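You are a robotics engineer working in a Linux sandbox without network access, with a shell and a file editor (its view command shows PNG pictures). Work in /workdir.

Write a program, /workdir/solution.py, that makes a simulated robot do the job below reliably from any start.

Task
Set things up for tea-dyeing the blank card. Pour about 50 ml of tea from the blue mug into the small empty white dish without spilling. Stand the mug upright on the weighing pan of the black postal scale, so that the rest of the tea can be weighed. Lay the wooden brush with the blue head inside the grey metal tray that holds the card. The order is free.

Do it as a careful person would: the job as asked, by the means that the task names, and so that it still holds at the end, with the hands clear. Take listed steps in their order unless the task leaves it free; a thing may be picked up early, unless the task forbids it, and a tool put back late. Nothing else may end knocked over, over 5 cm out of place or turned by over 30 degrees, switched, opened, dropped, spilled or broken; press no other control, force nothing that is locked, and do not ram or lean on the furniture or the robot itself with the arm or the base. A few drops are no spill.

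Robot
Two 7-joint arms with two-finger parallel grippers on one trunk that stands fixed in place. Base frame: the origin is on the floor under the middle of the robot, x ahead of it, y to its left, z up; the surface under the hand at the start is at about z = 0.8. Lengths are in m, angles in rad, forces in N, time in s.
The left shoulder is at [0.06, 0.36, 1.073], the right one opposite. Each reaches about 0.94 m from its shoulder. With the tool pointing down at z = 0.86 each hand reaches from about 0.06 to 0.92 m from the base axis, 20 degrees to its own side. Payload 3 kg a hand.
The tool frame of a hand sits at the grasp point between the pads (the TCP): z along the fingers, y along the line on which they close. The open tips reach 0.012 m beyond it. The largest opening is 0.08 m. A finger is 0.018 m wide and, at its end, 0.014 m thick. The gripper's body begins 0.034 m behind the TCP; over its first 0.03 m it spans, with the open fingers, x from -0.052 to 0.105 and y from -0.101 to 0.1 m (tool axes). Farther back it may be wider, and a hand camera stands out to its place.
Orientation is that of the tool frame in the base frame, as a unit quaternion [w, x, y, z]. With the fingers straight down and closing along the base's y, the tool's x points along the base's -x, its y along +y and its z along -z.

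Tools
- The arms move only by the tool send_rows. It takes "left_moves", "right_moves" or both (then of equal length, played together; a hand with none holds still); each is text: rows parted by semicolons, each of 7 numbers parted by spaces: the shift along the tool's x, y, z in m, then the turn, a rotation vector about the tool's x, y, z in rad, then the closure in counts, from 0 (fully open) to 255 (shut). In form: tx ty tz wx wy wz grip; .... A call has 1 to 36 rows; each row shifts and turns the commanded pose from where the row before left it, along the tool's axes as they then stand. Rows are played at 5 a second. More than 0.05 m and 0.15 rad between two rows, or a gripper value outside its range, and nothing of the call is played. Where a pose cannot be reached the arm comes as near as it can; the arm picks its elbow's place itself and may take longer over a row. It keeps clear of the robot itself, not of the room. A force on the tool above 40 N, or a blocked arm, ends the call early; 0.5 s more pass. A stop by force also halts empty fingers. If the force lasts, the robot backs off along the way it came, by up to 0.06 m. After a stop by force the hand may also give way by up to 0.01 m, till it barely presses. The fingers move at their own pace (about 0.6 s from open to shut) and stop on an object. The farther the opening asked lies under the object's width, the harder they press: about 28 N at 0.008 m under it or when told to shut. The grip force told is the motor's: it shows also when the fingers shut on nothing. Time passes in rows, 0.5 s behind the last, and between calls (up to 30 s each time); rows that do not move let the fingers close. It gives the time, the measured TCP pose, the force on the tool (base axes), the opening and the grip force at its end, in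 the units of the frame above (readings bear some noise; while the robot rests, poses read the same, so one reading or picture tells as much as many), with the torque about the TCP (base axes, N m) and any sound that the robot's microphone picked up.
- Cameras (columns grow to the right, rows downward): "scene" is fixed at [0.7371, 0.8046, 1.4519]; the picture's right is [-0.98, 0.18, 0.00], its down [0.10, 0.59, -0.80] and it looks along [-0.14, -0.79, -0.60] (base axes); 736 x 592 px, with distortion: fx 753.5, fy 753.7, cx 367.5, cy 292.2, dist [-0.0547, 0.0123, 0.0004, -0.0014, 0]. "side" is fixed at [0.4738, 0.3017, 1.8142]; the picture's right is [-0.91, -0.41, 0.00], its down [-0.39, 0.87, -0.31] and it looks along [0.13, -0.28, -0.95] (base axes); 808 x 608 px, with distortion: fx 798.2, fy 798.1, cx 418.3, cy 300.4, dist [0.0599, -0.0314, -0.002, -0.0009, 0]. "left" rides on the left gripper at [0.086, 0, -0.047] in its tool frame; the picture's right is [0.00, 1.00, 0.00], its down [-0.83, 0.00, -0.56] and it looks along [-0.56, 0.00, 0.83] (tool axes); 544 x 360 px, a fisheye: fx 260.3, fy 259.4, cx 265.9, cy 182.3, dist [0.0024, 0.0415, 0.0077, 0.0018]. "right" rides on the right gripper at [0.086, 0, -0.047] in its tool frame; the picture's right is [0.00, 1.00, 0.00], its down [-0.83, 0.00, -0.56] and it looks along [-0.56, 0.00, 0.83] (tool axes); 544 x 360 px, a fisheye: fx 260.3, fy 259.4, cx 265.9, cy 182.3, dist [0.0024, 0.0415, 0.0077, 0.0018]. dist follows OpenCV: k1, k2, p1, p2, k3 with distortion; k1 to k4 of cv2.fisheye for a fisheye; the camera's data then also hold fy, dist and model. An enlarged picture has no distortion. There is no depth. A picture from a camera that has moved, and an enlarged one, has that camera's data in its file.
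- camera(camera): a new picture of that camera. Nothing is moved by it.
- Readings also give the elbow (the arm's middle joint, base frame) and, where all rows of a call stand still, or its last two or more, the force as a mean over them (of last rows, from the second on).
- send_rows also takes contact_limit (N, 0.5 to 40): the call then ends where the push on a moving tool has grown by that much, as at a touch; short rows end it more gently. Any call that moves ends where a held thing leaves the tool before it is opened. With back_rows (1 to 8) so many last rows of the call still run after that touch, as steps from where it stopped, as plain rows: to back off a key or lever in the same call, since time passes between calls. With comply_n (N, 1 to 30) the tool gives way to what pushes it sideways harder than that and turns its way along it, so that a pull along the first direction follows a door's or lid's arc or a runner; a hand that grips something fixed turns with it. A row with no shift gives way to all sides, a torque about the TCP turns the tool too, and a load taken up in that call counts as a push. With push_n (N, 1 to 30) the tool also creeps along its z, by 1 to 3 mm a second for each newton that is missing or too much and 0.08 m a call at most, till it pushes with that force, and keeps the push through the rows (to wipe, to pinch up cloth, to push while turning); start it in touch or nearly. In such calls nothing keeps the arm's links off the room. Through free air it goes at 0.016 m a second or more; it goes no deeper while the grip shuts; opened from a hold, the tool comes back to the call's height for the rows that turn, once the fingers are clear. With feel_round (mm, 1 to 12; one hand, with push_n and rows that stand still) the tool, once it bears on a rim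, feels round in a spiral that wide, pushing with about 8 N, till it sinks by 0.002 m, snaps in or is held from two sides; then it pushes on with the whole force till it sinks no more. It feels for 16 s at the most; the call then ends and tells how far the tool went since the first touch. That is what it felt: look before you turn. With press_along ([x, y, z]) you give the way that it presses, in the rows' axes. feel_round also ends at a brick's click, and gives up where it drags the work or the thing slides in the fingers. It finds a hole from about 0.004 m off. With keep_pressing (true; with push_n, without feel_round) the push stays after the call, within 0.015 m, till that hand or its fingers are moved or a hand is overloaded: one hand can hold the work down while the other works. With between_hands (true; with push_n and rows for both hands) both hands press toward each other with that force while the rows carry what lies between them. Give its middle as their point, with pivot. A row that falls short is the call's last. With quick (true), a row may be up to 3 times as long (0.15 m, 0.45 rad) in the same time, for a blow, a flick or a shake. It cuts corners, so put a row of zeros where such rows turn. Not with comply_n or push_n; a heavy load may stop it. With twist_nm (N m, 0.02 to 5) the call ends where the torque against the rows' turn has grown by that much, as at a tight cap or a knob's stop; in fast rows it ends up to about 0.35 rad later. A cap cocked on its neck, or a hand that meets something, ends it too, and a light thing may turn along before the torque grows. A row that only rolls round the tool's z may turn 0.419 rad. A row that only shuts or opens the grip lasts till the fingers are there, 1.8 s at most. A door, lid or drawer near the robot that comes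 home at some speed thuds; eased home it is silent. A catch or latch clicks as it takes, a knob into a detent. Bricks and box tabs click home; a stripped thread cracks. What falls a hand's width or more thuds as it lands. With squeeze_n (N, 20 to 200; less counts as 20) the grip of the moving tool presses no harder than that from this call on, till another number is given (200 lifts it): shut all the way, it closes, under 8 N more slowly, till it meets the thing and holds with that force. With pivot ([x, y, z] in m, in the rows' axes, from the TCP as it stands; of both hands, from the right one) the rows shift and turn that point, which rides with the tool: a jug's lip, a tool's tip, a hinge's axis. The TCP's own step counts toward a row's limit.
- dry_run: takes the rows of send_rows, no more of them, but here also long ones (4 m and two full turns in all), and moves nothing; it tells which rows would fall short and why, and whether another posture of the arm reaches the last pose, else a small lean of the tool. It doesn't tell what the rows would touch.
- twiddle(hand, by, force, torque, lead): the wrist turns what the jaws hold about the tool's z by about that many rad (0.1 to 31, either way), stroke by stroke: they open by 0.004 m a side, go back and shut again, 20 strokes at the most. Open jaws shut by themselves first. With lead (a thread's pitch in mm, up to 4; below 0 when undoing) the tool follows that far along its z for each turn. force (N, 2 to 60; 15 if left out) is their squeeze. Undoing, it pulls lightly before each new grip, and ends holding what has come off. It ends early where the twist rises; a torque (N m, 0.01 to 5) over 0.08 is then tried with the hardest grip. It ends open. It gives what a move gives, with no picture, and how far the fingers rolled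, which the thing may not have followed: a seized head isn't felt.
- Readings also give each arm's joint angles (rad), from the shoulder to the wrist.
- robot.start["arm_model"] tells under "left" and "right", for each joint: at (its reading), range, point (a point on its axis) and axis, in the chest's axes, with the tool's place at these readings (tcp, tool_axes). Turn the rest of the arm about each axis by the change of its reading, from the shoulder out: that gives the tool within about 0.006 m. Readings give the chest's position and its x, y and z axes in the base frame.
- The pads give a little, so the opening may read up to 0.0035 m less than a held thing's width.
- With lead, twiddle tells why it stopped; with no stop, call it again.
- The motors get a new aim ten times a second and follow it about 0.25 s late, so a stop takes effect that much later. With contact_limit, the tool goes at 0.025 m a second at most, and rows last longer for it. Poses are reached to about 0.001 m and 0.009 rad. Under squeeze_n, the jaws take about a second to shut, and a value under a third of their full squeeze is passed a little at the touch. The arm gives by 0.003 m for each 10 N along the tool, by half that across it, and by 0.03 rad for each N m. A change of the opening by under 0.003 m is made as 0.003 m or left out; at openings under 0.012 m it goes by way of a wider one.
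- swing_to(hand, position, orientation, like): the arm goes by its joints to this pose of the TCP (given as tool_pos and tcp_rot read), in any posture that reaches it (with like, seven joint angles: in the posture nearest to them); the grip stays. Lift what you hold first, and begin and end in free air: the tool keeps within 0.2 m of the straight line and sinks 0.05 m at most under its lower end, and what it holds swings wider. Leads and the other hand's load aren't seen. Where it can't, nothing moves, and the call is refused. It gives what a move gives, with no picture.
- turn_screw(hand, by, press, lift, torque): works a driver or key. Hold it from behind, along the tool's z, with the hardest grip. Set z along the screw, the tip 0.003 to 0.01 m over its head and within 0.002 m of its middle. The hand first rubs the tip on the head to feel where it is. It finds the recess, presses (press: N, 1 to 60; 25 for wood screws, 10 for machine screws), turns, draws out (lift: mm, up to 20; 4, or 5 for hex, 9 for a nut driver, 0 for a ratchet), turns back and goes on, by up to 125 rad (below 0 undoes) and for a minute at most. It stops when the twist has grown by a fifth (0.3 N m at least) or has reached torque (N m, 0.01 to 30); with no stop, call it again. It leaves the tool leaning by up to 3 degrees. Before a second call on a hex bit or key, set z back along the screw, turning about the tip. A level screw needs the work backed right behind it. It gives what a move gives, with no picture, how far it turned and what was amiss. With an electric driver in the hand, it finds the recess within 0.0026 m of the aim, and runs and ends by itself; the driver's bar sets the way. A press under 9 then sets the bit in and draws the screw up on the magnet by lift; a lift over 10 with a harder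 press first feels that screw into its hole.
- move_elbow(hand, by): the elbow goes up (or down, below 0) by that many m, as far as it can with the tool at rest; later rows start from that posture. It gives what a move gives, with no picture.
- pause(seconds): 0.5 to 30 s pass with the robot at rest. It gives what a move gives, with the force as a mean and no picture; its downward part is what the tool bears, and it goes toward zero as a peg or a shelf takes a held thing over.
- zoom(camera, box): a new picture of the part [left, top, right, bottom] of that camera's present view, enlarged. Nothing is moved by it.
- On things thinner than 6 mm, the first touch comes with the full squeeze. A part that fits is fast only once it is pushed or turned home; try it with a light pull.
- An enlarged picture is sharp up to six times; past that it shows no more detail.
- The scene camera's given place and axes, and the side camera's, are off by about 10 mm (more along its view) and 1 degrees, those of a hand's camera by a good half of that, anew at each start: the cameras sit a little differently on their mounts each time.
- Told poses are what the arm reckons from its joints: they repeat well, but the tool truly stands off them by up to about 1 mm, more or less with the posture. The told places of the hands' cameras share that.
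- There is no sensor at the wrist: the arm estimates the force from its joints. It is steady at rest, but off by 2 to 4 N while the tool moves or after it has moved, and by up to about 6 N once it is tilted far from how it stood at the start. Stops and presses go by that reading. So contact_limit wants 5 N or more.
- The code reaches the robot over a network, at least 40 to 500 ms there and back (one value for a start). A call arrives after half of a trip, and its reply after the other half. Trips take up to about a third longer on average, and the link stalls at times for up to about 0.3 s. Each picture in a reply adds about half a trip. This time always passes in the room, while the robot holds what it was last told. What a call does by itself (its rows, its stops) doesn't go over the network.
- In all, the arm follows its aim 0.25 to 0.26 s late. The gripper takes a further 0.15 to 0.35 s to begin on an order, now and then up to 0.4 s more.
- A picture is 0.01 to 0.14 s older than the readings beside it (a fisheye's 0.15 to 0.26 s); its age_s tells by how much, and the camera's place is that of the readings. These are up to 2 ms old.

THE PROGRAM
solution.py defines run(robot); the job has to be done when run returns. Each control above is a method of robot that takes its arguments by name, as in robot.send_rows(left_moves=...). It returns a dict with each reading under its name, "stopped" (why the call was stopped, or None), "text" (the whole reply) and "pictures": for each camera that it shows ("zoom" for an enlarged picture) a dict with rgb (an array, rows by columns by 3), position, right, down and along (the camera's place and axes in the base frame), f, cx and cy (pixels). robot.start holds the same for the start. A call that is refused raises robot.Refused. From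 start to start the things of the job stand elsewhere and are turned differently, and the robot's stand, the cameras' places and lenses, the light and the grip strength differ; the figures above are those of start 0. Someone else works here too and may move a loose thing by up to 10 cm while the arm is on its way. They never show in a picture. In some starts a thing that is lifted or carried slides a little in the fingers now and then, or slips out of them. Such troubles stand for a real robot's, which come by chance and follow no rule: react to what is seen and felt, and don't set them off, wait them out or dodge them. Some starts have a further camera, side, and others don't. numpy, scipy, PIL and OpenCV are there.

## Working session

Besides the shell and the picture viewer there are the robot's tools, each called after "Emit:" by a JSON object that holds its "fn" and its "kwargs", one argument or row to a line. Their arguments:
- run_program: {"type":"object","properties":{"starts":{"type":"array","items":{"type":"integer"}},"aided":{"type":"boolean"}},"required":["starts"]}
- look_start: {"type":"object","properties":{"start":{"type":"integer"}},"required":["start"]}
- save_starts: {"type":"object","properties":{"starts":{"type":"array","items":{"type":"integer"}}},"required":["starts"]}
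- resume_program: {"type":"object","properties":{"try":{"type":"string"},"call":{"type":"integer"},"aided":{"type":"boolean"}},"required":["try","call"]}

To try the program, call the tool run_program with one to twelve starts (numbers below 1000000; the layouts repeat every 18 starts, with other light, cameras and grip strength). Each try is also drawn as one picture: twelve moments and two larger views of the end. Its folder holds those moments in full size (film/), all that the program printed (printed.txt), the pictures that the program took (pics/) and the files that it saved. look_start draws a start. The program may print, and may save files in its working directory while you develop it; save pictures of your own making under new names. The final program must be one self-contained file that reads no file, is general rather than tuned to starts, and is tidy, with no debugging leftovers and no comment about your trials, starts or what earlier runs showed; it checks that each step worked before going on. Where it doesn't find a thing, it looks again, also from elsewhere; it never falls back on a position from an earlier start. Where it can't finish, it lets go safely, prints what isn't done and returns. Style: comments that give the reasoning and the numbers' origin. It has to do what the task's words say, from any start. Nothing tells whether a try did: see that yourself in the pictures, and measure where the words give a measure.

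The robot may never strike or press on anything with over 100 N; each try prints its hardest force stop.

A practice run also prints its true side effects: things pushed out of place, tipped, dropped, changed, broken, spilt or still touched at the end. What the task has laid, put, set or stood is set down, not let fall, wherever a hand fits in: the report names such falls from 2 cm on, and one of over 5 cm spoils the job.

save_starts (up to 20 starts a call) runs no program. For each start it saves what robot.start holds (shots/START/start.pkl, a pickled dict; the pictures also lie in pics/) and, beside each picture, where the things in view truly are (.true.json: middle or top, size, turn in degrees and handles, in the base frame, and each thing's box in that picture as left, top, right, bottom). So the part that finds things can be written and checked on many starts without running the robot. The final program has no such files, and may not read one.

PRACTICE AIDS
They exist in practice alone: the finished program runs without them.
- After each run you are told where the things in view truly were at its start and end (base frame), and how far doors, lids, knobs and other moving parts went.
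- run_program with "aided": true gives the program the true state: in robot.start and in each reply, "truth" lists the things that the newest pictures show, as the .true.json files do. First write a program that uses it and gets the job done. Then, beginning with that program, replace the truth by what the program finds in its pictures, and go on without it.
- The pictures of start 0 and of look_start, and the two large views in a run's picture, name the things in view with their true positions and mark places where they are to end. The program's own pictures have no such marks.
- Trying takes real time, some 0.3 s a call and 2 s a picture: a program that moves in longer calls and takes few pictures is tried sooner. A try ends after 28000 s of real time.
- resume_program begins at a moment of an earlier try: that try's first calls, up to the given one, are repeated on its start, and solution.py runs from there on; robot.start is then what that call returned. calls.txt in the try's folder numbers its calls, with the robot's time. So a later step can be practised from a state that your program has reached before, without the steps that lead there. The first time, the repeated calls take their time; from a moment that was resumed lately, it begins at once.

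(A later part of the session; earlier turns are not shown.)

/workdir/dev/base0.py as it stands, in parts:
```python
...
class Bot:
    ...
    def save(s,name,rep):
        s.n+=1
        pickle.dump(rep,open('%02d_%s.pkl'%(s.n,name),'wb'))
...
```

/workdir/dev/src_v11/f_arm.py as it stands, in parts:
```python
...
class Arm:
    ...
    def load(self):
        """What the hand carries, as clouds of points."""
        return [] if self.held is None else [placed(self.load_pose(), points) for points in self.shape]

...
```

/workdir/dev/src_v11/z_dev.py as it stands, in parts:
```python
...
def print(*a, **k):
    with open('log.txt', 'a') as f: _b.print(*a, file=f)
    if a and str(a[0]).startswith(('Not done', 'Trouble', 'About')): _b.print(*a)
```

```bash
cd /workdir/dev; cat src/g_room.py; cat src/h_mug.py
```

```text
# ------------------------------------------------------------------ the counter and the ways over it

SHELF_Z, SHELF_DEPTH = 1.43, 0.24
# Where the hands look over the counter from, in turn: x, y (mirrored for the right hand), z, pitch.
LOOKOUTS = [(0.48, 0.17, 1.12, 0.1), (0.58, 0.22, 1.06, -0.15), (0.44, 0.28, 1.04, 0.3), (0.62, 0.15, 1.08, 0.05)]
# Where a hand waits, by its side; on the right the room ends sooner.
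REST = {1: (0.38, 0.45, 1.12), -1: (0.38, -0.30, 1.12)}
# Loads are carried just clear of what lies below, so that one that slips doesn't fall far,
# and in legs, so that the hold can be checked on the way.
CARRY_GAP, CARRY_SPEED = 0.013, 0.13
# The brush's legs are the shorter: when it tips in the fingers, its far end sinks by more than the gap.
MUG_LEG, BRUSH_LEG = 0.16, 0.06
LOW = 0.05                  # a load goes over things up to this height, and round taller ones


def penalty(margin, least, ample):
    """0 for an ample margin, rising to 1 at the least one that will do; infinite below that."""
    return np.inf if margin < least else (max(ample - margin, 0.0) / (ample - least)) ** 2


def least_costly(options):
    """The best of tuples that begin with their cost."""
    return min(options, key=lambda one: one[0])


class Room:
    """What is known about the counter, and the hands' moves and looks above it."""

    def __init__(self, robot):
        self.robot = robot
        self.arms = [Arm(robot, "left"), Arm(robot, "right")]
        self.old_views = [arm.view_of(robot.start["pictures"][arm.name]) for arm in self.arms]
        self.wall = np.inf
        self.scale = self.tray = self.dish = self.mug = self.brush = None
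        self.bystanders = {}
        self.fixed_mounts = {}      # for the fixed cameras that have seen the dish: how they sit
        self.hard_to_see = set()    # things that were in their place though a loaded hand didn't see them

    def things(self, but=None):
        known = [self.scale, self.tray, self.dish, self.mug, self.brush, *itertools.chain(*self.bystanders.values())]
        if self.mug is not None and self.mug is not but:
            # Its handle, on either side: straight before the body and straight behind it look alike.
            known.append(Thing(self.mug.place, self.mug.yaw, (0.12, 0.0), 0.02))
        return [thing for thing in known if thing is not None and thing is not but]

    def clearance(self, points, but=None):
        """The least gap between a cloud of points (or each of many) and the wall, the shelf or a thing."""
        to_wall = self.wall - points[..., 0]
        gaps = np.minimum(to_wall, np.maximum(SHELF_Z - points[..., 2], to_wall - SHELF_DEPTH))
        for thing in self.things(but):
            gaps = np.minimum(gaps, thing.gaps(points))
        return gaps.min(-1)

    def room_round(self, arm, pose):
        """The least gap round an empty hand in a pose (or each of many), the waiting hand counted in."""
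        points, other = placed(pose, np.vstack([HAND, finger_points(arm.width)])), REST[-arm.side]
        to_other = np.maximum(level_distance(points, other) - 0.115, other[2] - 0.02 - points[..., 2])
        return np.minimum(self.clearance(points), to_other.min(-1))

    def ground(self, points, margin=0.012, but=None):
        """For each point, the z of the counter or of the highest low thing within `margin` of it."""
        tops = np.full(points.shape[:-1], COUNTER_Z)
        for thing in self.things(but):
            if thing.top < COUNTER_Z + LOW:
                tops = np.maximum(tops, thing.top * (thing.beside(points) < margin))
        return tops

    def on_counter(self, survey, near=None):
        """The cells of the counter's top; with `near`, those to which it may have been moved."""
        ahead = survey.cells[..., 0]
        cells = (ahead < self.wall + 0.004) & (ahead > self.wall - COUNTER_DEPTH)
        return cells if near is None else cells & (level_distance(survey.cells, near.place) < near.size[0] / 2 + 0.15)

    def travel(self, arm, goal):
        """Move an empty hand: straight if that is clear, else by way of poses higher up and further back."""
        arm.raise_elbow()
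        ways = [[goal]] + [[frame(shift) @ arm.pose, frame(shift) @ goal, goal]
                           for shift in ((-0.01, 0, 0.05), (-0.04, 0, 0.10), (-0.14, 0, 0.10))]

        def room_along(way):
            poses = np.array([pose for pair in zip([arm.pose, *way], way) for pose in glide(*pair)])
            return min(self.room_round(arm, poses).min(), 0.025)

        rooms = np.array([room_along(way) for way in ways])
        if rooms[0] < rooms.max() - 0.003: print("detour", np.round(rooms, 3))  #DEV
        return all(arm.go(pose) for pose in ways[np.argmax(rooms > rooms.max() - 0.003)])

    def low_way(self, arm, goal, bow, delay):
        """A way for the load to over a goal, bowed to one side, that turns only after a share `delay` of it.

        Gives its cost, and rows of: the distance gone, the load's x, y, z, its yaw.
        """
        start, shares = arm.load_pose(), np.linspace(0, 1, 25)
        shift = (goal - start)[:3, 3] * (1, 1, 0)
        places = start[:3, 3] + np.outer(shares, shift) + np.outer(4 * bow * shares * (1 - shares), np.cross(UP, shift))
        spin = wrap(tool_yaw(goal @ np.linalg.inv(arm.held))) - wrap(tool_yaw(arm.pose))
        spin += wrap(bearing(goal[:3, 0]) - bearing(start[:3, 0]) - spin)
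        yaws = bearing(start[:3, 0]) + spin * np.maximum(shares - delay, 0) / (1 - delay)
        # A turn counts as the way of a point 0.2 m out.
        gone = np.cumsum(np.r_[0.0, np.hypot(level_distance(places[1:], places[:-1]), 0.2 * np.diff(yaws))] + 1e-6)
        load = placed(level_pose(places, yaws), np.vstack(arm.shape))
        lifts = CARRY_GAP + (self.ground(load) - load[..., 2]).max(1)
        lifts = (lifts - 0.7 * np.abs(gone - gone[:, None])).max(1)
        places[:, 2] += lifts
        load[..., 2] += lifts[:, None]
        tools = level_pose(places, yaws)[2::2] @ np.linalg.inv(arm.held)
        margins = np.array([self.clearance(placed(tools, HAND)), self.clearance(load[2::2]), arm.spare_reach(tools),
                            places[2::2, 0] - 0.03 - (self.wall - COUNTER_DEPTH)])
        height = load[1:, :, 2].min(1) - COUNTER_Z - CARRY_GAP
        cost = gone[-1] + 40 * np.diff(gone) @ height + 30 * np.maximum(0.01 - margins, 0).sum()
        return cost, np.column_stack([gone, places, yaws])

    def carry(self, arm, goal, holds):
        """Take the load, upright, to over a pose. False if it is stopped, or holds() fails after a leg.

        What holds() notes of the load's pose and shape in the hand is made up for in the next leg.
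        """
        _, way = least_costly(self.low_way(arm, goal, bow, delay)
                              for delay in (0.0, 0.4) for bow in (0.0, -0.2, 0.2, -0.4, 0.4))
        legs = int(way[-1, 0] / arm.leg) + 1
        length, lowest = way[-1, 0] / legs, np.vstack(arm.shape)[:, 2].min()
        for leg in range(legs):
            gone = length * (leg + np.r_[0.0, eased(length / CARRY_SPEED), 1.0])
            rows = np.array([np.interp(gone, way[:, 0], column) for column in way.T[1:]]).T
            rows[:, 2] += lowest - np.vstack(arm.shape)[:, 2].min()
            first, *poses = level_pose(rows[:, :3], rows[:, 3]) @ np.linalg.inv(arm.held)
            done = arm.play(glide(arm.pose, first, 0.06) + poses)
            print("leg", arm.last["t"], round(length, 3), np.round(arm.pose[:3, 3], 3), arm.width)  #DEV
            if not (holds() and done):
                return False
        return True

    def free_place(self, arm):
        """The nearest upright pose of the load with bare counter under and around it, else where it came from."""
        start = level_pose(arm.load_pose()[:3, 3], bearing(arm.load_pose()[:3, 0]))
        steps = np.arange(-0.2, 0.201, 0.02)
        for shift in sorted(itertools.product(steps, steps, [0.0]), key=np.linalg.norm):
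            pose = frame(shift) @ start
            load, tool = placed(pose, np.vstack(arm.shape)), pose @ np.linalg.inv(arm.held)
            bare = self.ground(load).max() == COUNTER_Z and load[:, 0].min() > self.wall - COUNTER_DEPTH + 0.03
            if bare and arm.spare_reach(tool) > 0.003 and self.clearance(np.vstack([load, placed(tool, HAND)])) > 0.004:
                return pose
        return arm.source

    def carry_aside(self, arm, holds, missed=None, spots=()):
        """Take the load to over the nearest of a bare place, where it came from, and these `spots`.

        `missed` is a thing that wasn't seen in its place, and so may be anywhere within 0.1 m of it.
        """
        if missed is not None:
            missed.radius += 0.1
        here = arm.load_pose()[:3, 3]
        goal = min([self.free_place(arm), arm.source, *spots], key=lambda spot: level_distance(spot[:3, 3], here))
        if holds():
            self.carry(arm, goal, holds)
        if missed is not None:
            missed.radius -= 0.1

    def rest(self, arm):
        pose = tool_pose(REST[arm.side], 0.0, 0.1)
        if arm.held is None and level_distance(arm.pose[:3, 3], pose[:3, 3]) > 0.02:
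            self.travel(arm, pose)

    def make_way(self, arm):
        """Take the other hand out of this one's way."""
        for other in self.arms:
            if other is not arm:
                self.rest(other)

    def cheapest(self, options):
        """Of (cost, arm, poses, ...), the cheapest whose poses the arm really reaches; or None."""
        for option in sorted((one for one in options if np.isfinite(one[0])), key=lambda one: one[0])[:40:3]:
            self.make_way(option[1])
            if option[1].can_play(option[2]):
                return option
        return None

    def survey(self, *wanted):
        """Find all things anew, looking from one place after another till the wanted ones are seen."""
        missing = wanted
        for x, y, z, pitch in LOOKOUTS:
            # The hand that is further out goes first, so that the two don't meet.
            for arm in sorted(self.arms, key=lambda one: -one.pose[0, 3]):
                self.travel(arm, tool_pose((x, arm.side * y, z), 0.0, pitch))
            views, earlier = [arm.look() for arm in self.arms], self.old_views
            # Earlier pictures fill in what the fingers hide, but mislead if something was moved since.
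            for chosen in [views + earlier, views] if earlier else [views]:
                seen = self.interpret(Survey(chosen), views, "dish" in missing)
                missing = [name for name in missing if name not in seen]
                if not missing:
                    self.old_views = []
                    return
            self.old_views = views
        self.old_views = []
        raise Trouble("not found: " + ", ".join(missing))

    def interpret(self, survey, views, with_dish):
        """Note what a survey shows, and give the names of the things seen. `views` are the hands' present ones."""
        if not np.isfinite(self.wall):
            self.wall = find_wall(survey)
        counter = self.on_counter(survey)
        self.bystanders.update(find_bystanders(survey, counter))
        scale = find_scale(survey, counter, self.scale)
        seen = {"scale": scale, "tray": find_tray(survey, counter, scale or self.scale),
                "mug": find_mug(survey, counter, scale or self.scale), "brush": find_brush(survey, counter)}
        # The two cameras may disagree by more than the width of the brush's handle.
        for view in views:
            seen["brush"] = seen["brush"] or find_brush(Survey([view]), counter)
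        bare = counter & survey.off([scale, seen["tray"], seen["mug"], *self.bystanders.get("green", [])], 0.01)
        # Other round things can pass for the white dish on the map, but not in an enlarged picture.
        for ring in find_rings(survey, bare, DISH_RIDGE, DISH_HEIGHT) if with_dish else []:
            rim = circle_outline(ring.place, DISH_RADIUS)[0]
            arm, view = max(zip(self.arms, views), key=lambda pair: in_sight(pair[1], rim).mean()
                            - level_distance(pair[1].position, ring.place))
            seen["dish"] = confirm_dish(arm.zoom(view, ring.place, 0.065), ring)
            if seen["dish"]:
                tins = find_rings(survey, bare & survey.off([seen["dish"]], 0.02), TIN_RADIUS, TIN_HEIGHT)
                self.bystanders["tin"] = [tin for tin in tins[:1] if tin.score > 0.25]
                break
        seen = {name: thing for name, thing in seen.items() if thing is not None}
        vars(self).update(seen)
        report(self, seen)  #DEV
        return seen

    def look_at(self, arm, place, height, aside=0.0):
        """A picture from `height` over a place and before it, as steep as the arm's reach allows."""
        options = []
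        outward = bearing(place - arm.shoulder)
        for yaw, pitch, more in itertools.product(outward + np.radians(np.arange(-45, 46, 15)),
                                                  np.arange(0.1, 0.61, 0.1), (0.0, 0.04, 0.08)):
            # The place then lies between the picture's edge and the fingertips.
            slant = max(0.6, pitch + 0.38)
            eye = place + (height + more) * (UP - np.tan(slant) * heading(yaw)) + aside * heading(yaw + np.pi / 2)
            pose = tool_pose(eye, yaw, pitch) @ frame(-CAMERA_PLACE)
            cost = (pitch + 0.3 * abs(yaw - outward / 2) + 10 * more + penalty(arm.spare_reach(pose), 0.005, 0.03)
                    + penalty(self.room_round(arm, pose), 0.012, 0.035))
            options.append((cost, arm, [pose]))
        best = self.cheapest(options)
        if best is None:
            raise Trouble("there is no place to look from")
        self.travel(arm, best[2][0])
        return arm.look()

    def find_again(self, arm, name, height, aside=0.0):
        """Look at a thing from close by, since someone may have moved it.

        If it isn't seen from two places, the whole counter is surveyed. Gives the picture in which
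        it was found, else None.
        """
        thing = getattr(self, name)
        for higher, further in ((0.0, 0.0), (0.07, 0.05 * arm.side)):
            view = self.look_at(arm, thing.place, height + higher, aside + further)
            survey = Survey([view], thing)
            cells = self.on_counter(survey, thing)
            if name == "dish":
                dishes = (confirm_dish(arm.zoom(view, ring.place, 0.065), ring)
                          for ring in find_rings(survey, cells, DISH_RIDGE, DISH_HEIGHT))
                found = next(filter(None, dishes), None)
            elif name == "brush":
                found = find_brush(survey, cells)
            else:
                found = {"mug": find_mug, "tray": find_tray, "scale": find_scale}[name](survey, cells, self.scale)
            print("again", name, None if found is None else (np.round(found.place, 4), round(np.degrees(found.yaw)), round(float(found.score), 2)))  #DEV
< truncated lines 264-338 >
... POUR_LAG
    steady = np.linspace(POUR_ONSET[-1], most, round((most - POUR_ONSET[-1]) / POUR_STEP) + 1)
    return tilt_holding(volume - np.r_[POUR_ONSET[:-1], steady, most - POUR_CUTOFF])


class Pour:
    """The mug's poses in a pour toward `azimuth`: it tips over its foot from beside the dish."""

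    def __init__(self, room, azimuth, tilts):
        self.room, self.azimuth, self.tilts = room, azimuth, tilts
        foot = room.dish.place + (POUR_LEAD - MUG_HEIGHT * np.sin(tilts[0]) - MUG_BODY) * heading(azimuth)
        self.ground = room.ground(foot, MUG_RADIUS + 0.015, room.dish)

    def mug(self, tilt):
        dish = self.room.dish.place
        lead = POUR_LEAD - MUG_HEIGHT * max(np.sin(self.tilts[0]) - np.sin(tilt), 0.0)
        rise = MUG_HEIGHT * np.cos(tilt)
        # As low as it goes: the wall 0.007 m over the dish's rim, the foot 0.01 m over the ground.
        over_dish = dish[2] + 0.007 + min(rise, (DISH_RADIUS + lead) / max(np.tan(tilt), 1e-6))
        lip = (*(dish + lead * heading(self.azimuth))[:2], max(over_dish, self.ground + 0.01 + rise))
        return frame(lip, turn(self.azimuth * UP) @ turn([0.0, tilt, 0.0])) @ frame([-MUG_BODY, 0.0, 0.0])

    def tools(self, tilts, held):
        return [self.mug(tilt) @ np.linalg.inv(held) for tilt in tilts]

    def tipping(self, first, last, held):
        return self.tools(first + (last - first) * eased(abs(last - first) / 0.45), held)

    def stream(self, held, droop):
        """The tool's poses while the tea runs, for a mug that has drooped so far toward its lip.

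        As the mug's middle passes under the fingers, its weight takes most of the droop back.
        """
        deepest = np.maximum.accumulate(self.tilts) - self.tilts[0]
        return self.tools(self.tilts + 0.75 * np.clip(droop, 0.0, 0.1) * deepest / deepest[-1], held)


class TeaJob:
    """Pours from the mug and stands it on the scale.

    The mug is too wide for the fingers, so they pinch its wall at the rim, and it is poured over
    the opposite side: that way its weight bears on the pads' faces and can't twist it between them.
    """

    def __init__(self, room):
        self.room = room
        self.volume = None      # ml in the mug, as last seen
        self.poured = 0.0       # ml that have gone into the dish
        self.tipped = False     # whether the mug has been poured from since it was last looked into
        self.arm = None
        self.handle = 0.0       # the handle's direction in the held mug's frame, whose x points to the lip
        self.pinched = None     # the mug's pose in the tool frame before it was lifted
        self.pouring = False    # whether it was pinched to be poured from
        self.view = None        # the last picture of the held mug

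    def missing(self):
        """The ml that are still to be poured."""
        return POUR_ML - self.poured if self.poured < POUR_ML - POUR_SHORT_ML else 0.0

    def pan(self):
        return self.room.scale.place + SCALE_PAN * heading(self.room.scale.yaw)

    def on_pan(self):
        """The pan is 0.14 m wide, so that near its middle the mug's foot is within its edge."""
        return self.room.mug and self.room.scale and level_distance(self.room.mug.place, self.pan()) < 0.033

    def standing_options(self, arm, held):
        """Ways to stand the mug on the pan, as (cost, arm, tool pose)."""
        options, tool = [], np.linalg.inv(held)
        outward = bearing(self.pan() - arm.shoulder)
        for yaw in outward + np.radians(np.arange(-60, 61, 15)):
            for nearer in (0.0, 0.02):
                rim = self.pan() - nearer * heading(outward) + MUG_HEIGHT * UP
                pose = level_pose(rim, yaw - tool_yaw(tool)) @ tool
                cost = (0.3 * abs(yaw - outward) + 30 * nearer
                        + penalty(arm.spare_reach(raised(pose, 0.06)), 0.005, 0.03))
                options.append((cost, arm, [pose]))
        return options

    def pouring_options(self, arm, held, volume):
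        """Ways to pour, as (cost, arm, tool poses, Pour). Across the arm the wrist turns most freely."""
        room, options = self.room, []
        tilts = pouring_tilts(volume, self.missing())
        outward = bearing(room.dish.place - arm.shoulder)
        for swing in np.radians([0, -15, 15, -30, 30, -50, 50]):
            pour = Pour(room, outward + swing + arm.side * np.pi / 2, tilts)
            poses = pour.tools([0.0, tilts[0], tilts.max()], held)
            cost = abs(swing) + penalty(min(map(arm.spare_reach, poses)), 0.01, 0.04)
            cost += penalty(min(room.clearance(placed(pose, HAND), room.mug) for pose in poses), 0.003, 0.015)
            options.append((cost, arm, poses, pour))
        return options

    def plan_pinch(self):
        """The arm, its tool pose, the mug's pose in the tool, and whether it will be poured from that hold.

        Where the wall or the handle leaves no hold to pour from, any hold will do to bring the mug
        out onto the pan, which has room all round for a better one.
        """
        room, mug, carrying, pouring = self.room, self.room.mug, [], []
        volume = self.volume or held_volume(0.0) / 2
        freeboard = MUG_DEPTH * (1 - volume / held_volume(0.0))
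        hand = np.vstack([HAND, finger_points(PINCH_OPENING)])
        for arm, side, pitch in itertools.product(room.arms, (1, -1), np.arange(0.1, 0.56, 0.05)):
            # The gripper's body stays off the rim, and the fingertips out of the tea.
            depth = min(PINCH_DEPTH, (0.034 - MUG_RADIUS * np.sin(pitch)) / np.cos(pitch) - 0.004,
                        max(freeboard - 0.017, 0.010))
            pinch = tool_pose([-MUG_GLAZE, 0.0, -depth], -side * np.pi / 2, pitch)
            held = np.linalg.inv(pinch)
            stand = least_costly(self.standing_options(arm, held))
            pour = self.missing() and side == arm.side and least_costly(self.pouring_options(arm, held, volume))
            for yaw in np.radians(np.arange(-80, 81, 5)):
                lip = yaw + side * np.pi / 2
                grasp = level_pose(mug.place, lip) @ pinch
                # The handle must be off the fingers and, in a pour, off the stream.
                handle = abs(np.degrees(wrap(mug.yaw - lip)))
                cost = (stand[0] + level_distance(arm.pose[:3, 3], mug.place) + pitch + 0.2 * abs(yaw)
                        + 50 * (PINCH_DEPTH - depth) + penalty(180 - handle, 34, 55)
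                        + penalty(arm.spare_reach(raised(grasp, 0.06)), 0.003, 0.025))
                if np.isfinite(cost):
                    cost += penalty(room.clearance(placed(grasp, hand), mug), 0.004, 0.025)
                    poses = [grasp, raised(grasp, 0.06)]
                    carrying.append((cost, arm, poses + stand[2], held, False))
                    if pour:
                        cost += pour[0] + penalty(handle, 48, 70)
                        pouring.append((cost, arm, poses + pour[2] + stand[2], held, True))
        best = room.cheapest(pouring) or room.cheapest(carrying)
        if best is None:
            raise Trouble("neither hand can take hold of the mug")
        print("pinch", best[1].name, round(best[0], 2), np.round(best[2][0][:3, 3], 3), np.round(best[2][0][:3, 2], 2), best[4])  #DEV
        return best[1], best[2][0], best[3], best[4]

    def measure(self):
        """Look into the standing mug for its exact place and the ml it holds. False if that fails."""
        room = self.room
        arm = self.arm = self.arm or self.plan_pinch()[0]
        for aside in (0.0, 0.05, -0.05):
            view = room.find_again(arm, "mug", 0.135, aside)
            if view is None:
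                self.arm = None
                return False
            close = arm.zoom(view, room.mug.place - 0.01 * UP, 0.06)
            rim = fit_rim(close, room.mug)
            depth = None if rim is None else tea_depth(close, rim)
            if depth is not None:
                break
        else:
            return False
        room.mug.place[:2] = rim[:2]
        volume = held_volume(0.0) * (1 - depth / MUG_DEPTH)
        if self.tipped:
            self.poured += self.volume - volume
        elif self.volume is not None and volume < self.volume - POUR_SHORT_ML:
            print(f"About {self.volume - volume:.0f} ml of tea were spilt.")
        self.volume, self.tipped = volume, False
        print("volume", round(self.volume, 1), "poured", round(self.poured, 1))  #DEV
        return True

    def pinch(self):
        """Take hold of the standing mug. False, with the hand clear again, if it isn't where it was."""
        room, mug = self.room, self.room.mug
        arm, grasp, held, self.pouring = self.plan_pinch()
        if self.on_pan() and not self.pouring:
            raise Trouble("neither hand can pour from the mug")
        standing = grasp @ held
        self.arm, self.handle = arm, wrap(mug.yaw - bearing(standing[:3, 0]))

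        def in_place():
            seen, found = fit_mug(arm.look(), standing, self.handle, arm.pose[:3, 3], STANDING_SPREAD)
            return found > 0.5 and level_distance(seen[:3, 3], standing[:3, 3]) < 0.006

        arm.grip = grip_for(PINCH_OPENING)
        if room.travel(arm, raised(grasp, 0.045)) and in_place() and arm.go(grasp, contact_limit=8.0) and in_place():
            arm.set_grip(SHUT)
            print("pinched", arm.width)  #DEV
            # The wall is 0.004 m thick, and the flat pads bridge its curve.
            if 0.002 < arm.width < 0.010:
                arm.take(standing, mug_points(self.handle), MUG_LEG)
                room.mug, self.pinched = None, arm.held
                return True
        self.withdraw(raised(grasp, 0.065))
        return False

    def withdraw(self, pose):
        self.arm.set_grip(grip_for(PINCH_OPENING))
        self.arm.go(pose, speed=0.1)
        self.arm.set_grip(OPEN)

    def in_fingers(self):
        return self.arm.width > 0.002

    def hangs_well(self, depth):
        """Look how the mug hangs now; whether the TCP is still that deep under its rim."""
        arm = self.arm
        if not self.in_fingers():
            return False
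        self.view, tcp = arm.look(), arm.pose[:3, 3]
        guess = slid_mug(self.view, arm.load_pose(), self.handle, tcp)
        seen, found = fit_mug(self.view, guess, self.handle, tcp, HELD_SPREAD)
        if found < 0.5:
            return False
        arm.held = np.linalg.inv(arm.pose) @ seen
        self.view.hiding = arm.load()
        print('  held', arm.last["t"], np.round(np.linalg.inv(arm.held)[:3, 3] * 1000, 1), np.round(np.degrees(seen[2, :2]), 1), arm.width)  #DEV
        return -np.linalg.inv(arm.held)[2, 3] > depth

    def pour(self):
        """Pour what is missing. False, with nothing poured, if the mug has to be put down first."""
        room, arm = self.room, self.arm
        best = room.cheapest(self.pouring_options(arm, arm.held, self.volume))
        if best is None or not room.carry(arm, best[3].mug(0.0), lambda: self.hangs_well(FIRM_DEPTH)):
            return False
        # Past the upright mug and its handle, too little of the rim may show to correct the aim by.
        pour, seen = best[3], room.dish_in_place(arm, self.view, follow=False)
        poses = pour.tipping(0.0, pour.tilts[0], arm.held)
        firm = arm.play(glide(arm.pose, poses[0], 0.06) + poses + poses[-1:]) and self.hangs_well(FIRM_DEPTH - 0.003)
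        # Tipped, the mug hides less of the dish, and the camera is nearer.
        if firm and (seen or room.dish_in_place(arm, self.view, follow=True)):
            poses = pour.stream(arm.held, step_between(self.pinched, arm.held)[4])
            print("pour", arm.last["t"], np.round(np.degrees([pour.tilts[0], pour.tilts.max(), step_between(self.pinched, arm.held)[4]]), 1))  #DEV
            arm.play(glide(arm.pose, poses[0], 0.06, 0.3) + poses[1:])
            self.tipped = True
        if self.in_fingers():
            arm.play(pour.tipping(np.arccos(arm.load_pose()[2, 2]), 0.0, arm.held))
        if firm and not self.tipped:
            self.put_aside(room.dish)
            room.look_for_missed(arm, "dish", 0.2)
        return self.tipped

    def take_to_scale(self):
        """Carry the mug to over the pan. False if it has to be put down elsewhere first."""
        room, arm = self.room, self.arm
        best = self.hangs_well(LEAST_DEPTH) and room.cheapest(self.standing_options(arm, arm.held))
        if not (best and room.carry(arm, best[2][0] @ arm.held, lambda: self.hangs_well(LEAST_DEPTH))):
            return False
        if still_there(self.view, room.scale) or "scale" in room.hard_to_see:
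            return True
        self.put_aside(room.scale)
        room.look_for_missed(arm, "scale", 0.25)
        return False

    def put_aside(self, missed=None):
        """Stand the mug on the nearest bare place, or on the pan if that is nearer."""
        room, arm = self.room, self.arm
        cost, _, (tool,) = least_costly(self.standing_options(arm, arm.held))
        on_pan = [tool @ arm.held] if np.isfinite(cost) and missed is not room.scale else []
        room.carry_aside(arm, self.in_fingers, missed, on_pan)
        self.set_down()

    def set_down(self):
        """Lower the mug till its weight is borne, and let go."""
        room, arm = self.room, self.arm
        if self.in_fingers():
            arm.feel_down(0.05)
        mug, arm.held = arm.load_pose(), None
        print("set", np.round(mug[:3, 3], 4), arm.last[arm.name + "_wrist_force"], arm.width)  #DEV
        self.withdraw(raised(arm.pose, 0.06))
        top = room.ground(mug[:3, 3], 0.0) + MUG_HEIGHT
        room.mug = Thing((*mug[:2, 3], top), bearing(mug[:3, 0]) + self.handle, radius=MUG_RADIUS)

    def let_go(self):
        if self.arm is not None and self.arm.held is not None:
            self.put_aside()

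    def undone(self):
        """What is left to do, by what was last seen."""
        left = [f"{self.missing():.0f} ml of tea are not poured"] if self.missing() else []
        return left if self.on_pan() else left + ["the mug is not on the scale"]

    def do(self):
        room = self.room
        if room.dish is None or room.mug is None or room.scale is None:
            room.survey("mug", "dish", "scale")
            room.align_fixed_cameras()
        for _ in range(12):
            if not self.measure():
                continue
            if not self.undone():
                room.find_again(self.arm, "scale", 0.25)
                if not self.undone():
                    dev_display(self)  #DEV
                    return
            if self.missing():
                room.align_fixed_cameras()
            if not self.pinch():
                continue
            self.arm.go(raised(self.arm.pose, CARRY_GAP), speed=0.04)
            if (not self.pouring or (self.hangs_well(FIRM_DEPTH) and self.pour())) and self.take_to_scale():
                self.set_down()
            self.let_go()
```

```bash
cd /workdir/dev; sed -n 262,340p <(cat src/g_room.py src/h_mug.py); cat src/f_arm.py; cat ../runs/059_start16203/printed.txt
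```

```text
                found = {"mug": find_mug, "tray": find_tray, "scale": find_scale}[name](survey, cells, self.scale)
            print("again", name, None if found is None else (np.round(found.place, 4), round(np.degrees(found.yaw)), round(float(found.score), 2)))  #DEV
            if found is not None:
                setattr(self, name, found)
                return view
        self.survey(name)
        return None

    def look_for_missed(self, arm, name, height):
        """Find a thing that a loaded hand didn't see in its place."""
        before = getattr(self, name).place
        self.find_again(arm, name, height)
        if level_distance(before, getattr(self, name).place) < 0.01:
            self.hard_to_see.add(name)

    def align_fixed_cameras(self):
        """Their told places are off by up to 0.04 m at the counter; tie them to the dish, where they see it."""
        for camera in sorted({"scene", "side"} & set(self.robot.start["pictures"]) - set(self.fixed_mounts)):
            view = self.fixed_view(camera, 0.1)
            seen = view and confirm_dish(view, self.dish, 0.04)
            if seen:
                self.fixed_mounts[camera] = np.r_[(self.dish.place - seen.place) @ view.axes, np.zeros(3)]

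    def fixed_view(self, camera, radius):
        """A fixed camera's enlarged picture of the dish's place, or None."""
        hiding = [cloud for arm in self.arms for cloud in arm.bulk()]
        view = View(self.robot.start["pictures"][camera], hiding, self.fixed_mounts.get(camera, np.zeros(6)))
        return view.zoom(self.robot, camera, self.dish.place, radius)

    def dish_in_place(self, arm, view, follow):
        """Whether the dish is still where it was, by the loaded hand's view or else by a fixed camera.

        With `follow`, a small shift passes, and is noted.
        """
        seen = confirm_dish(arm.zoom(view, self.dish.place, 0.065), self.dish, least=4)
        for camera in self.fixed_mounts:
            if seen is None:
                view = self.fixed_view(camera, 0.065)
                seen = view and confirm_dish(view, self.dish, least=4)
        # A part of the rim tells its place to about 0.005 m, the whole of it better.
        if seen and level_distance(seen.place, self.dish.place) > 0.006:
            if not follow:
                return False
            self.dish = seen
        return seen is not None or "dish" in self.hard_to_see


# ------------------------------------------------------------------ the tea and the mug

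POUR_ML = 50.0
POUR_SHORT_ML = 12.0        # if more than this is missing, the mug is poured from again
PINCH_OPENING = 0.033       # leaves 0.014 m to either side of the mug's wall
PINCH_DEPTH = 0.016         # deeper, and the tea would run against the gripper's body
# The mug may slide in the fingers. Down to the first depth the whole pads bear on its wall, which a
# pour needs; down to the second they hold it well enough to stand it on the pan.
FIRM_DEPTH, LEAST_DEPTH = 0.007, 0.002
# A tilt is counted in ml: how much less the mug holds, tilted so far, than is in it.
# A trickle creeps down the mug's wall, so the stream is started and cut off within a few rows.
POUR_ONSET = np.array([-32.0, -22.0, -4.0, 15.0, 28.0, 31.0])
POUR_CUTOFF = np.array([8.0, 28.0, 52.0, 72.0, 84.0, 88.0])
POUR_STEP = 3.6             # a row; 18 ml a second make a stream that lands within the dish
POUR_LAG = 15.5             # what then stands above the lip, and stays in the mug when it tips back
POUR_LEAD = 0.011           # of the lip past the dish's middle, since the stream clings and falls short


def mug_points(handle):
    """The mug's body and the pieces of its handle, as clouds of points in the mug's own frame."""
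    angles = np.linspace(0, 2 * np.pi, 24, endpoint=False)
    body = np.vstack([MUG_RADIUS * heading(angles) - depth * UP for depth in np.linspace(0, MUG_HEIGHT, 5)])
    arc = heading(handle) * MUG_HANDLE[:, :1] + (MUG_HANDLE[:, 1:] - MUG_HEIGHT) * UP
    knots = arc[:, None] + 0.009 * np.vstack([np.eye(3), -np.eye(3)])
    return [body, *np.concatenate([knots[:-1], knots[1:]], 1)]


def pouring_tilts(volume, amount):
    """The tilt for each row of a pour, from just short of the first drop back to there."""
    most = amount + POUR_LAG
    steady = np.linspace(POUR_ONSET[-1], most, round((most - POUR_ONSET[-1]) / POUR_STEP) + 1)
    return tilt_holding(volume - np.r_[POUR_ONSET[:-1], steady, most - POUR_CUTOFF])
# ------------------------------------------------------------------ the arms

ROW_TIME = 0.2
OPEN, SHUT = 0, 255


def grip_for(opening):
    return round(SHUT * (1 - opening / 0.08))


def tool_pose(position, yaw, pitch):
    """Fingers down and closing across `yaw`, their tips leant that way by `pitch`."""
    return frame(position, turn(yaw * UP) @ turn([0.0, -pitch, 0.0]) @ np.diag([-1.0, 1.0, -1.0]))


def tool_yaw(pose):
    return bearing(-pose[:3, 0])


def spare_turn(pose):
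    """How much further the wrist could turn about the upright: its last joint has more range to the right."""
    return min(np.radians(88) - tool_yaw(pose), np.radians(115) + tool_yaw(pose))


def step_between(first, second):
    """The row that leads from one pose to the next."""
    step = np.linalg.inv(first) @ second
    return np.r_[step[:3, 3], Rotation.from_matrix(step[:3, :3]).as_rotvec()]


def eased(seconds):
    """How much of a move is done after each row, if it eases in and out so that tea doesn't slosh.

    `seconds` is how long it would last at its top speed throughout.
    """
    shares = np.linspace(0, 1, int(1.5 * seconds / ROW_TIME) + 2)[1:]
    return shares ** 2 * (3 - 2 * shares)


def glide(start, end, speed=0.22, spin=0.65):
    """A pose for each row of a straight move."""
    step = step_between(start, end)
    seconds = max(np.linalg.norm(step[:3]) / speed, np.linalg.norm(step[3:]) / spin)
    return [start @ frame(share * step[:3], turn(share * step[3:])) for share in eased(seconds)]


class Arm:
    """One arm with its hand and camera."""

    def __init__(self, robot, name):
        self.robot, self.name = robot, name
        self.side = 1 if name == "left" else -1
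        self.shoulder = np.add(robot.start["chest position"], robot.start["arm_model"][name]["point"][0])
        self.grip = OPEN
        self.held = None        # the pose of what the hand carries, in the tool frame
        self.shape = []         # its shape, as clouds of points in its own frame
        self.source = None      # the pose in which it was picked up
        self.leg = None         # how far it is carried between two looks at it
        self.mount, self.mount_fit = np.zeros(6), 0.0
        self.note(robot.start)

    def note(self, reply):
        w, x, y, z = reply[self.name + "_tcp_rot"]
        self.pose = frame(reply[self.name + "_tool_pos"], Rotation.from_quat([x, y, z, w]).as_matrix())
        self.width = reply[self.name + "_grip_width"]
        self.roll = reply[self.name + "_joint angles"][2]
        self.stopped = reply["stopped"]
        DEVOPT[self.name + "out"] = max(DEVOPT.get(self.name + "out", 0), self.side * reply[self.name + "_elbow"][1])  #DEV
        self.last = reply  #DEV

    def take(self, pose, shape, leg):
        """Note that the hand now holds something of that shape in that pose."""
        self.held, self.shape, self.source, self.leg = np.linalg.inv(self.pose) @ pose, shape, pose, leg

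    def load_pose(self):
        return self.pose @ self.held

    def load(self):
        """What the hand carries, as clouds of points."""
        return [] if self.held is None else [placed(self.load_pose(), points) for points in self.shape]

    def bulk(self):
        """The hand and its load, as clouds of points."""
        return [placed(self.pose, part) for part in HAND_PARTS] + self.load()

    def rows(self, poses):
        steps = [step_between(*pair) for pair in zip([self.pose, *poses], poses)]
        return {self.name + "_moves": "; ".join(" ".join(f"{value:.5f}" for value in step) + f" {self.grip}"
                                                for step in steps)}

    def play(self, poses, **options):
        """Go through the poses, one a row. False if something ended the move early."""
        for first in range(0, len(poses), 36):
            self.note(self.robot.send_rows(**self.rows(poses[first:first + 36]), **options))
            if self.stopped:
                print("stopped", self.name, self.last["t"], self.stopped[:150], np.round(self.pose[:3, 3], 4), self.last[self.name + "_wrist_force"])  #DEV
                return False
        return True

    def go(self, pose, speed=0.22, spin=0.65, **options):
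        """Glide to a pose and come to rest. False if the hand didn't get there."""
        done = self.play(glide(self.pose, pose, speed, spin) + [pose], **options)
        miss = step_between(self.pose, pose)
        if done and (np.linalg.norm(miss[:3]) > 0.003 or np.linalg.norm(miss[3:]) > 0.02): print("missed", self.name, self.last["t"], np.round(pose[:3, 3], 3), np.round(miss, 4), self.last["text"][:200])  #DEV
        return done and np.linalg.norm(miss[:3]) < 0.008 and np.linalg.norm(miss[3:]) < 0.04

    def feel_down(self, distance):
        """Sink by up to that much, slowly enough for a soft stop. True if it met something."""
        # 0.0015 m a row: the stop comes 0.25 s late, which then adds about 6 N.
        poses = [raised(self.pose, -down) for down in np.arange(0.0015, distance + 0.001, 0.0015)]
        return not self.play(poses, contact_limit=6.0)

    def set_grip(self, grip):
        self.grip = grip
        self.play([self.pose])

    def raise_elbow(self):
        """With the upper arm rolled, the elbow would swing out at the side wall as the hand draws back."""
        if abs(self.roll) > 0.35:
            was = self.roll  #DEV
            self.note(self.robot.move_elbow(hand=self.name, by=0.1))
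            print("elbow", self.name, self.last["t"], was, self.roll, self.last[self.name + "_elbow"], self.stopped)  #DEV

    def spare_reach(self, pose):
        """How much further the arm could stretch in that pose."""
        # By the arm's model the wrist circles the tool's z 0.207 m behind the TCP at a radius of
        # 0.088 m, and upper arm and forearm together are 0.719 m long.
        x, y, z = np.einsum("...i,...ij->j...", self.shoulder - pose[..., :3, 3], pose[..., :3, :3])
        return 0.719 - np.hypot(np.hypot(x, y) - 0.088, z + 0.207)

    def can_play(self, poses):
        try:
            reply = self.robot.dry_run(**self.rows(poses))
        except self.robot.Refused:
            return False
        if "every row" not in reply["text"]: print("dry", reply["text"][:160])  #DEV
        return self.name + " hand would fall short" not in reply

    def view_of(self, picture):
        """A picture of this hand's camera; with open fingers it also tells how the camera sits."""
        if self.width > 0.079 and self.mount_fit < 0.9:
            mount, fit = measure_mount(picture)
            if fit > max(self.mount_fit, 0.5):
                self.mount, self.mount_fit = mount, fit
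        return View(picture, self.load(), self.mount, self.width)

    def look(self):
        return self.view_of(self.robot.camera(camera=self.name)["pictures"][self.name])

    def zoom(self, view, place, radius):
        return view.zoom(self.robot, self.name, place, radius) or view


def box_points(low, high, step=0.02):
    """Points on the faces of a box."""
    lines = [np.linspace(a, b, int(abs(b - a) / step) + 2) for a, b in zip(low, high)]
    points = np.stack(np.meshgrid(*lines), -1).reshape(-1, 3)
    return points[(np.isclose(points, low) | np.isclose(points, high)).any(1)]


# The hand behind the fingers, in the tool frame: body, its thicker middle, camera, plug, wrist.
HAND_PARTS = [box_points((-0.023, -0.102, -0.112), (0.023, 0.102, -0.034)),
              box_points((-0.031, -0.05, -0.112), (0.031, 0.05, -0.034)),
              box_points((0.06, -0.02, -0.09), (0.112, 0.02, -0.047)),
              box_points((-0.054, -0.03, -0.09), (-0.031, 0.03, -0.046)),
              box_points((-0.056, -0.06, -0.29), (0.056, 0.09, -0.113), 0.03)]
HAND = np.vstack(HAND_PARTS)


def finger_points(opening):
    return np.vstack([box_points((-0.01, side * opening / 2, -0.034), (0.01, side * (opening / 2 + 0.015), 0.01))
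                      for side in (1, -1)])
```

```bash
cd /workdir; python3 - <<'E'
from PIL import Image, ImageDraw
import json
d='runs/059_start16203/pics/'
n=['015_left','020_left','023_left','026_left','030_left','038_left']
W=Image.new('RGB',(544*3,360*2))
for i,k in enumerate(n):
    im=Image.open(d+k+'.png').convert('RGB'); ImageDraw.Draw(im).text((5,5),k,fill=(255,0,0))
    W.paste(im,(544*(i%3),360*(i//3)))
    j=json.load(open(d+k+'.json')); print(k,j.get('position'),j.get('along'))
W.save('dev/m.png')
E
```

```text
015_left [0.6889, 0.0743, 1.0287] [0.6381, -0.0782, -0.766]
020_left [0.6913, 0.0253, 0.9619] [0.6391, -0.0011, -0.7692]
023_left [0.6919, 0.0256, 0.9161] [0.6451, -0.0022, -0.7642]
026_left [0.6918, 0.026, 0.9291] [0.6444, -0.0062, -0.7646]
030_left [0.5662, -0.0102, 0.9442] [0.6416, -0.107, -0.7596]
038_left [0.5753, 0.0336, 1.0421] [0.6215, -0.169, -0.765]
```

View /workdir/dev/m.png

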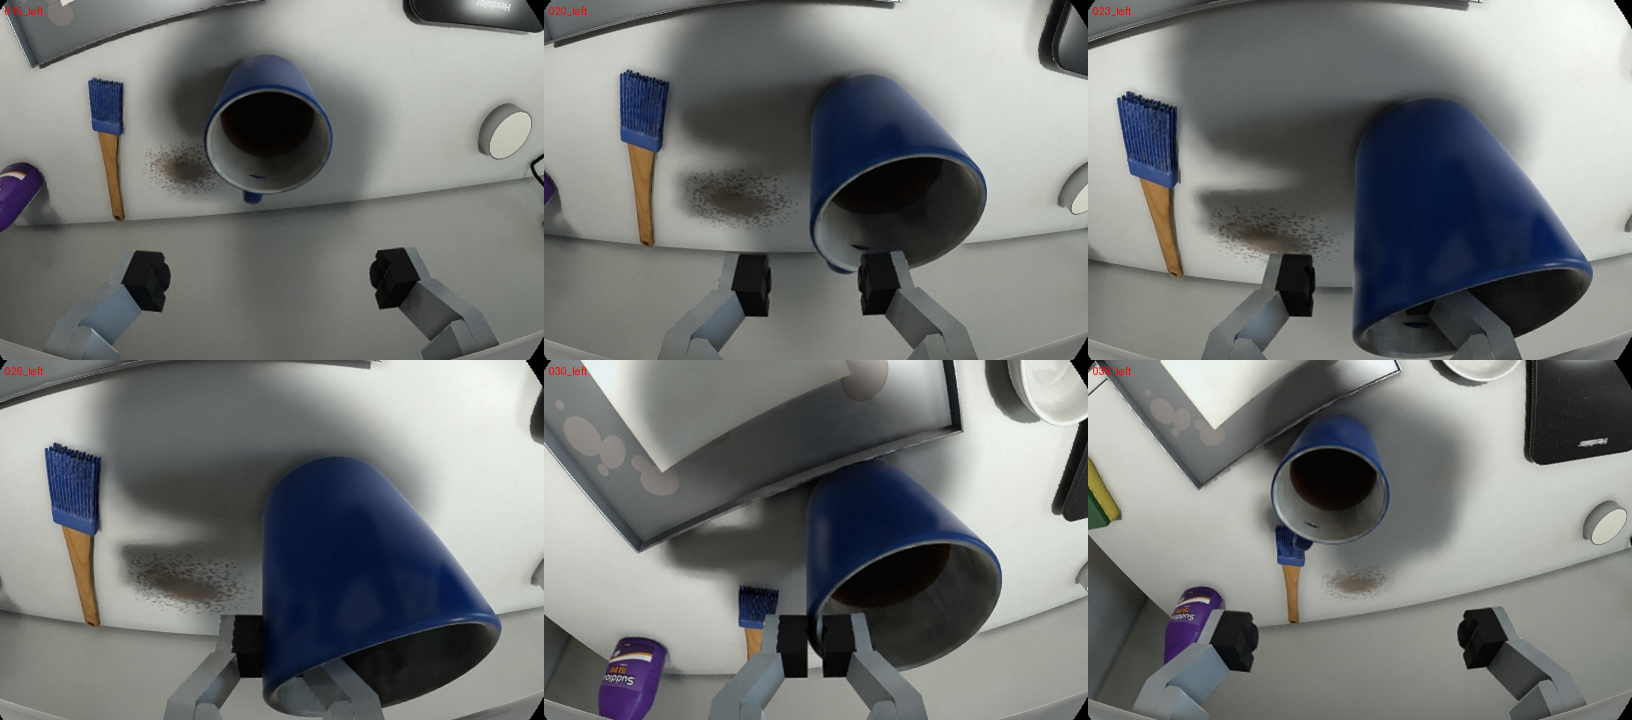

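```bash
cd /workdir; cat > solution.py <<'E'
def run(robot):
    s = robot.start
    for k in s:
        if k not in ("pictures", "arm_model"):
            print(k, str(s[k])[:900])
E
```

```text
(no output)
```

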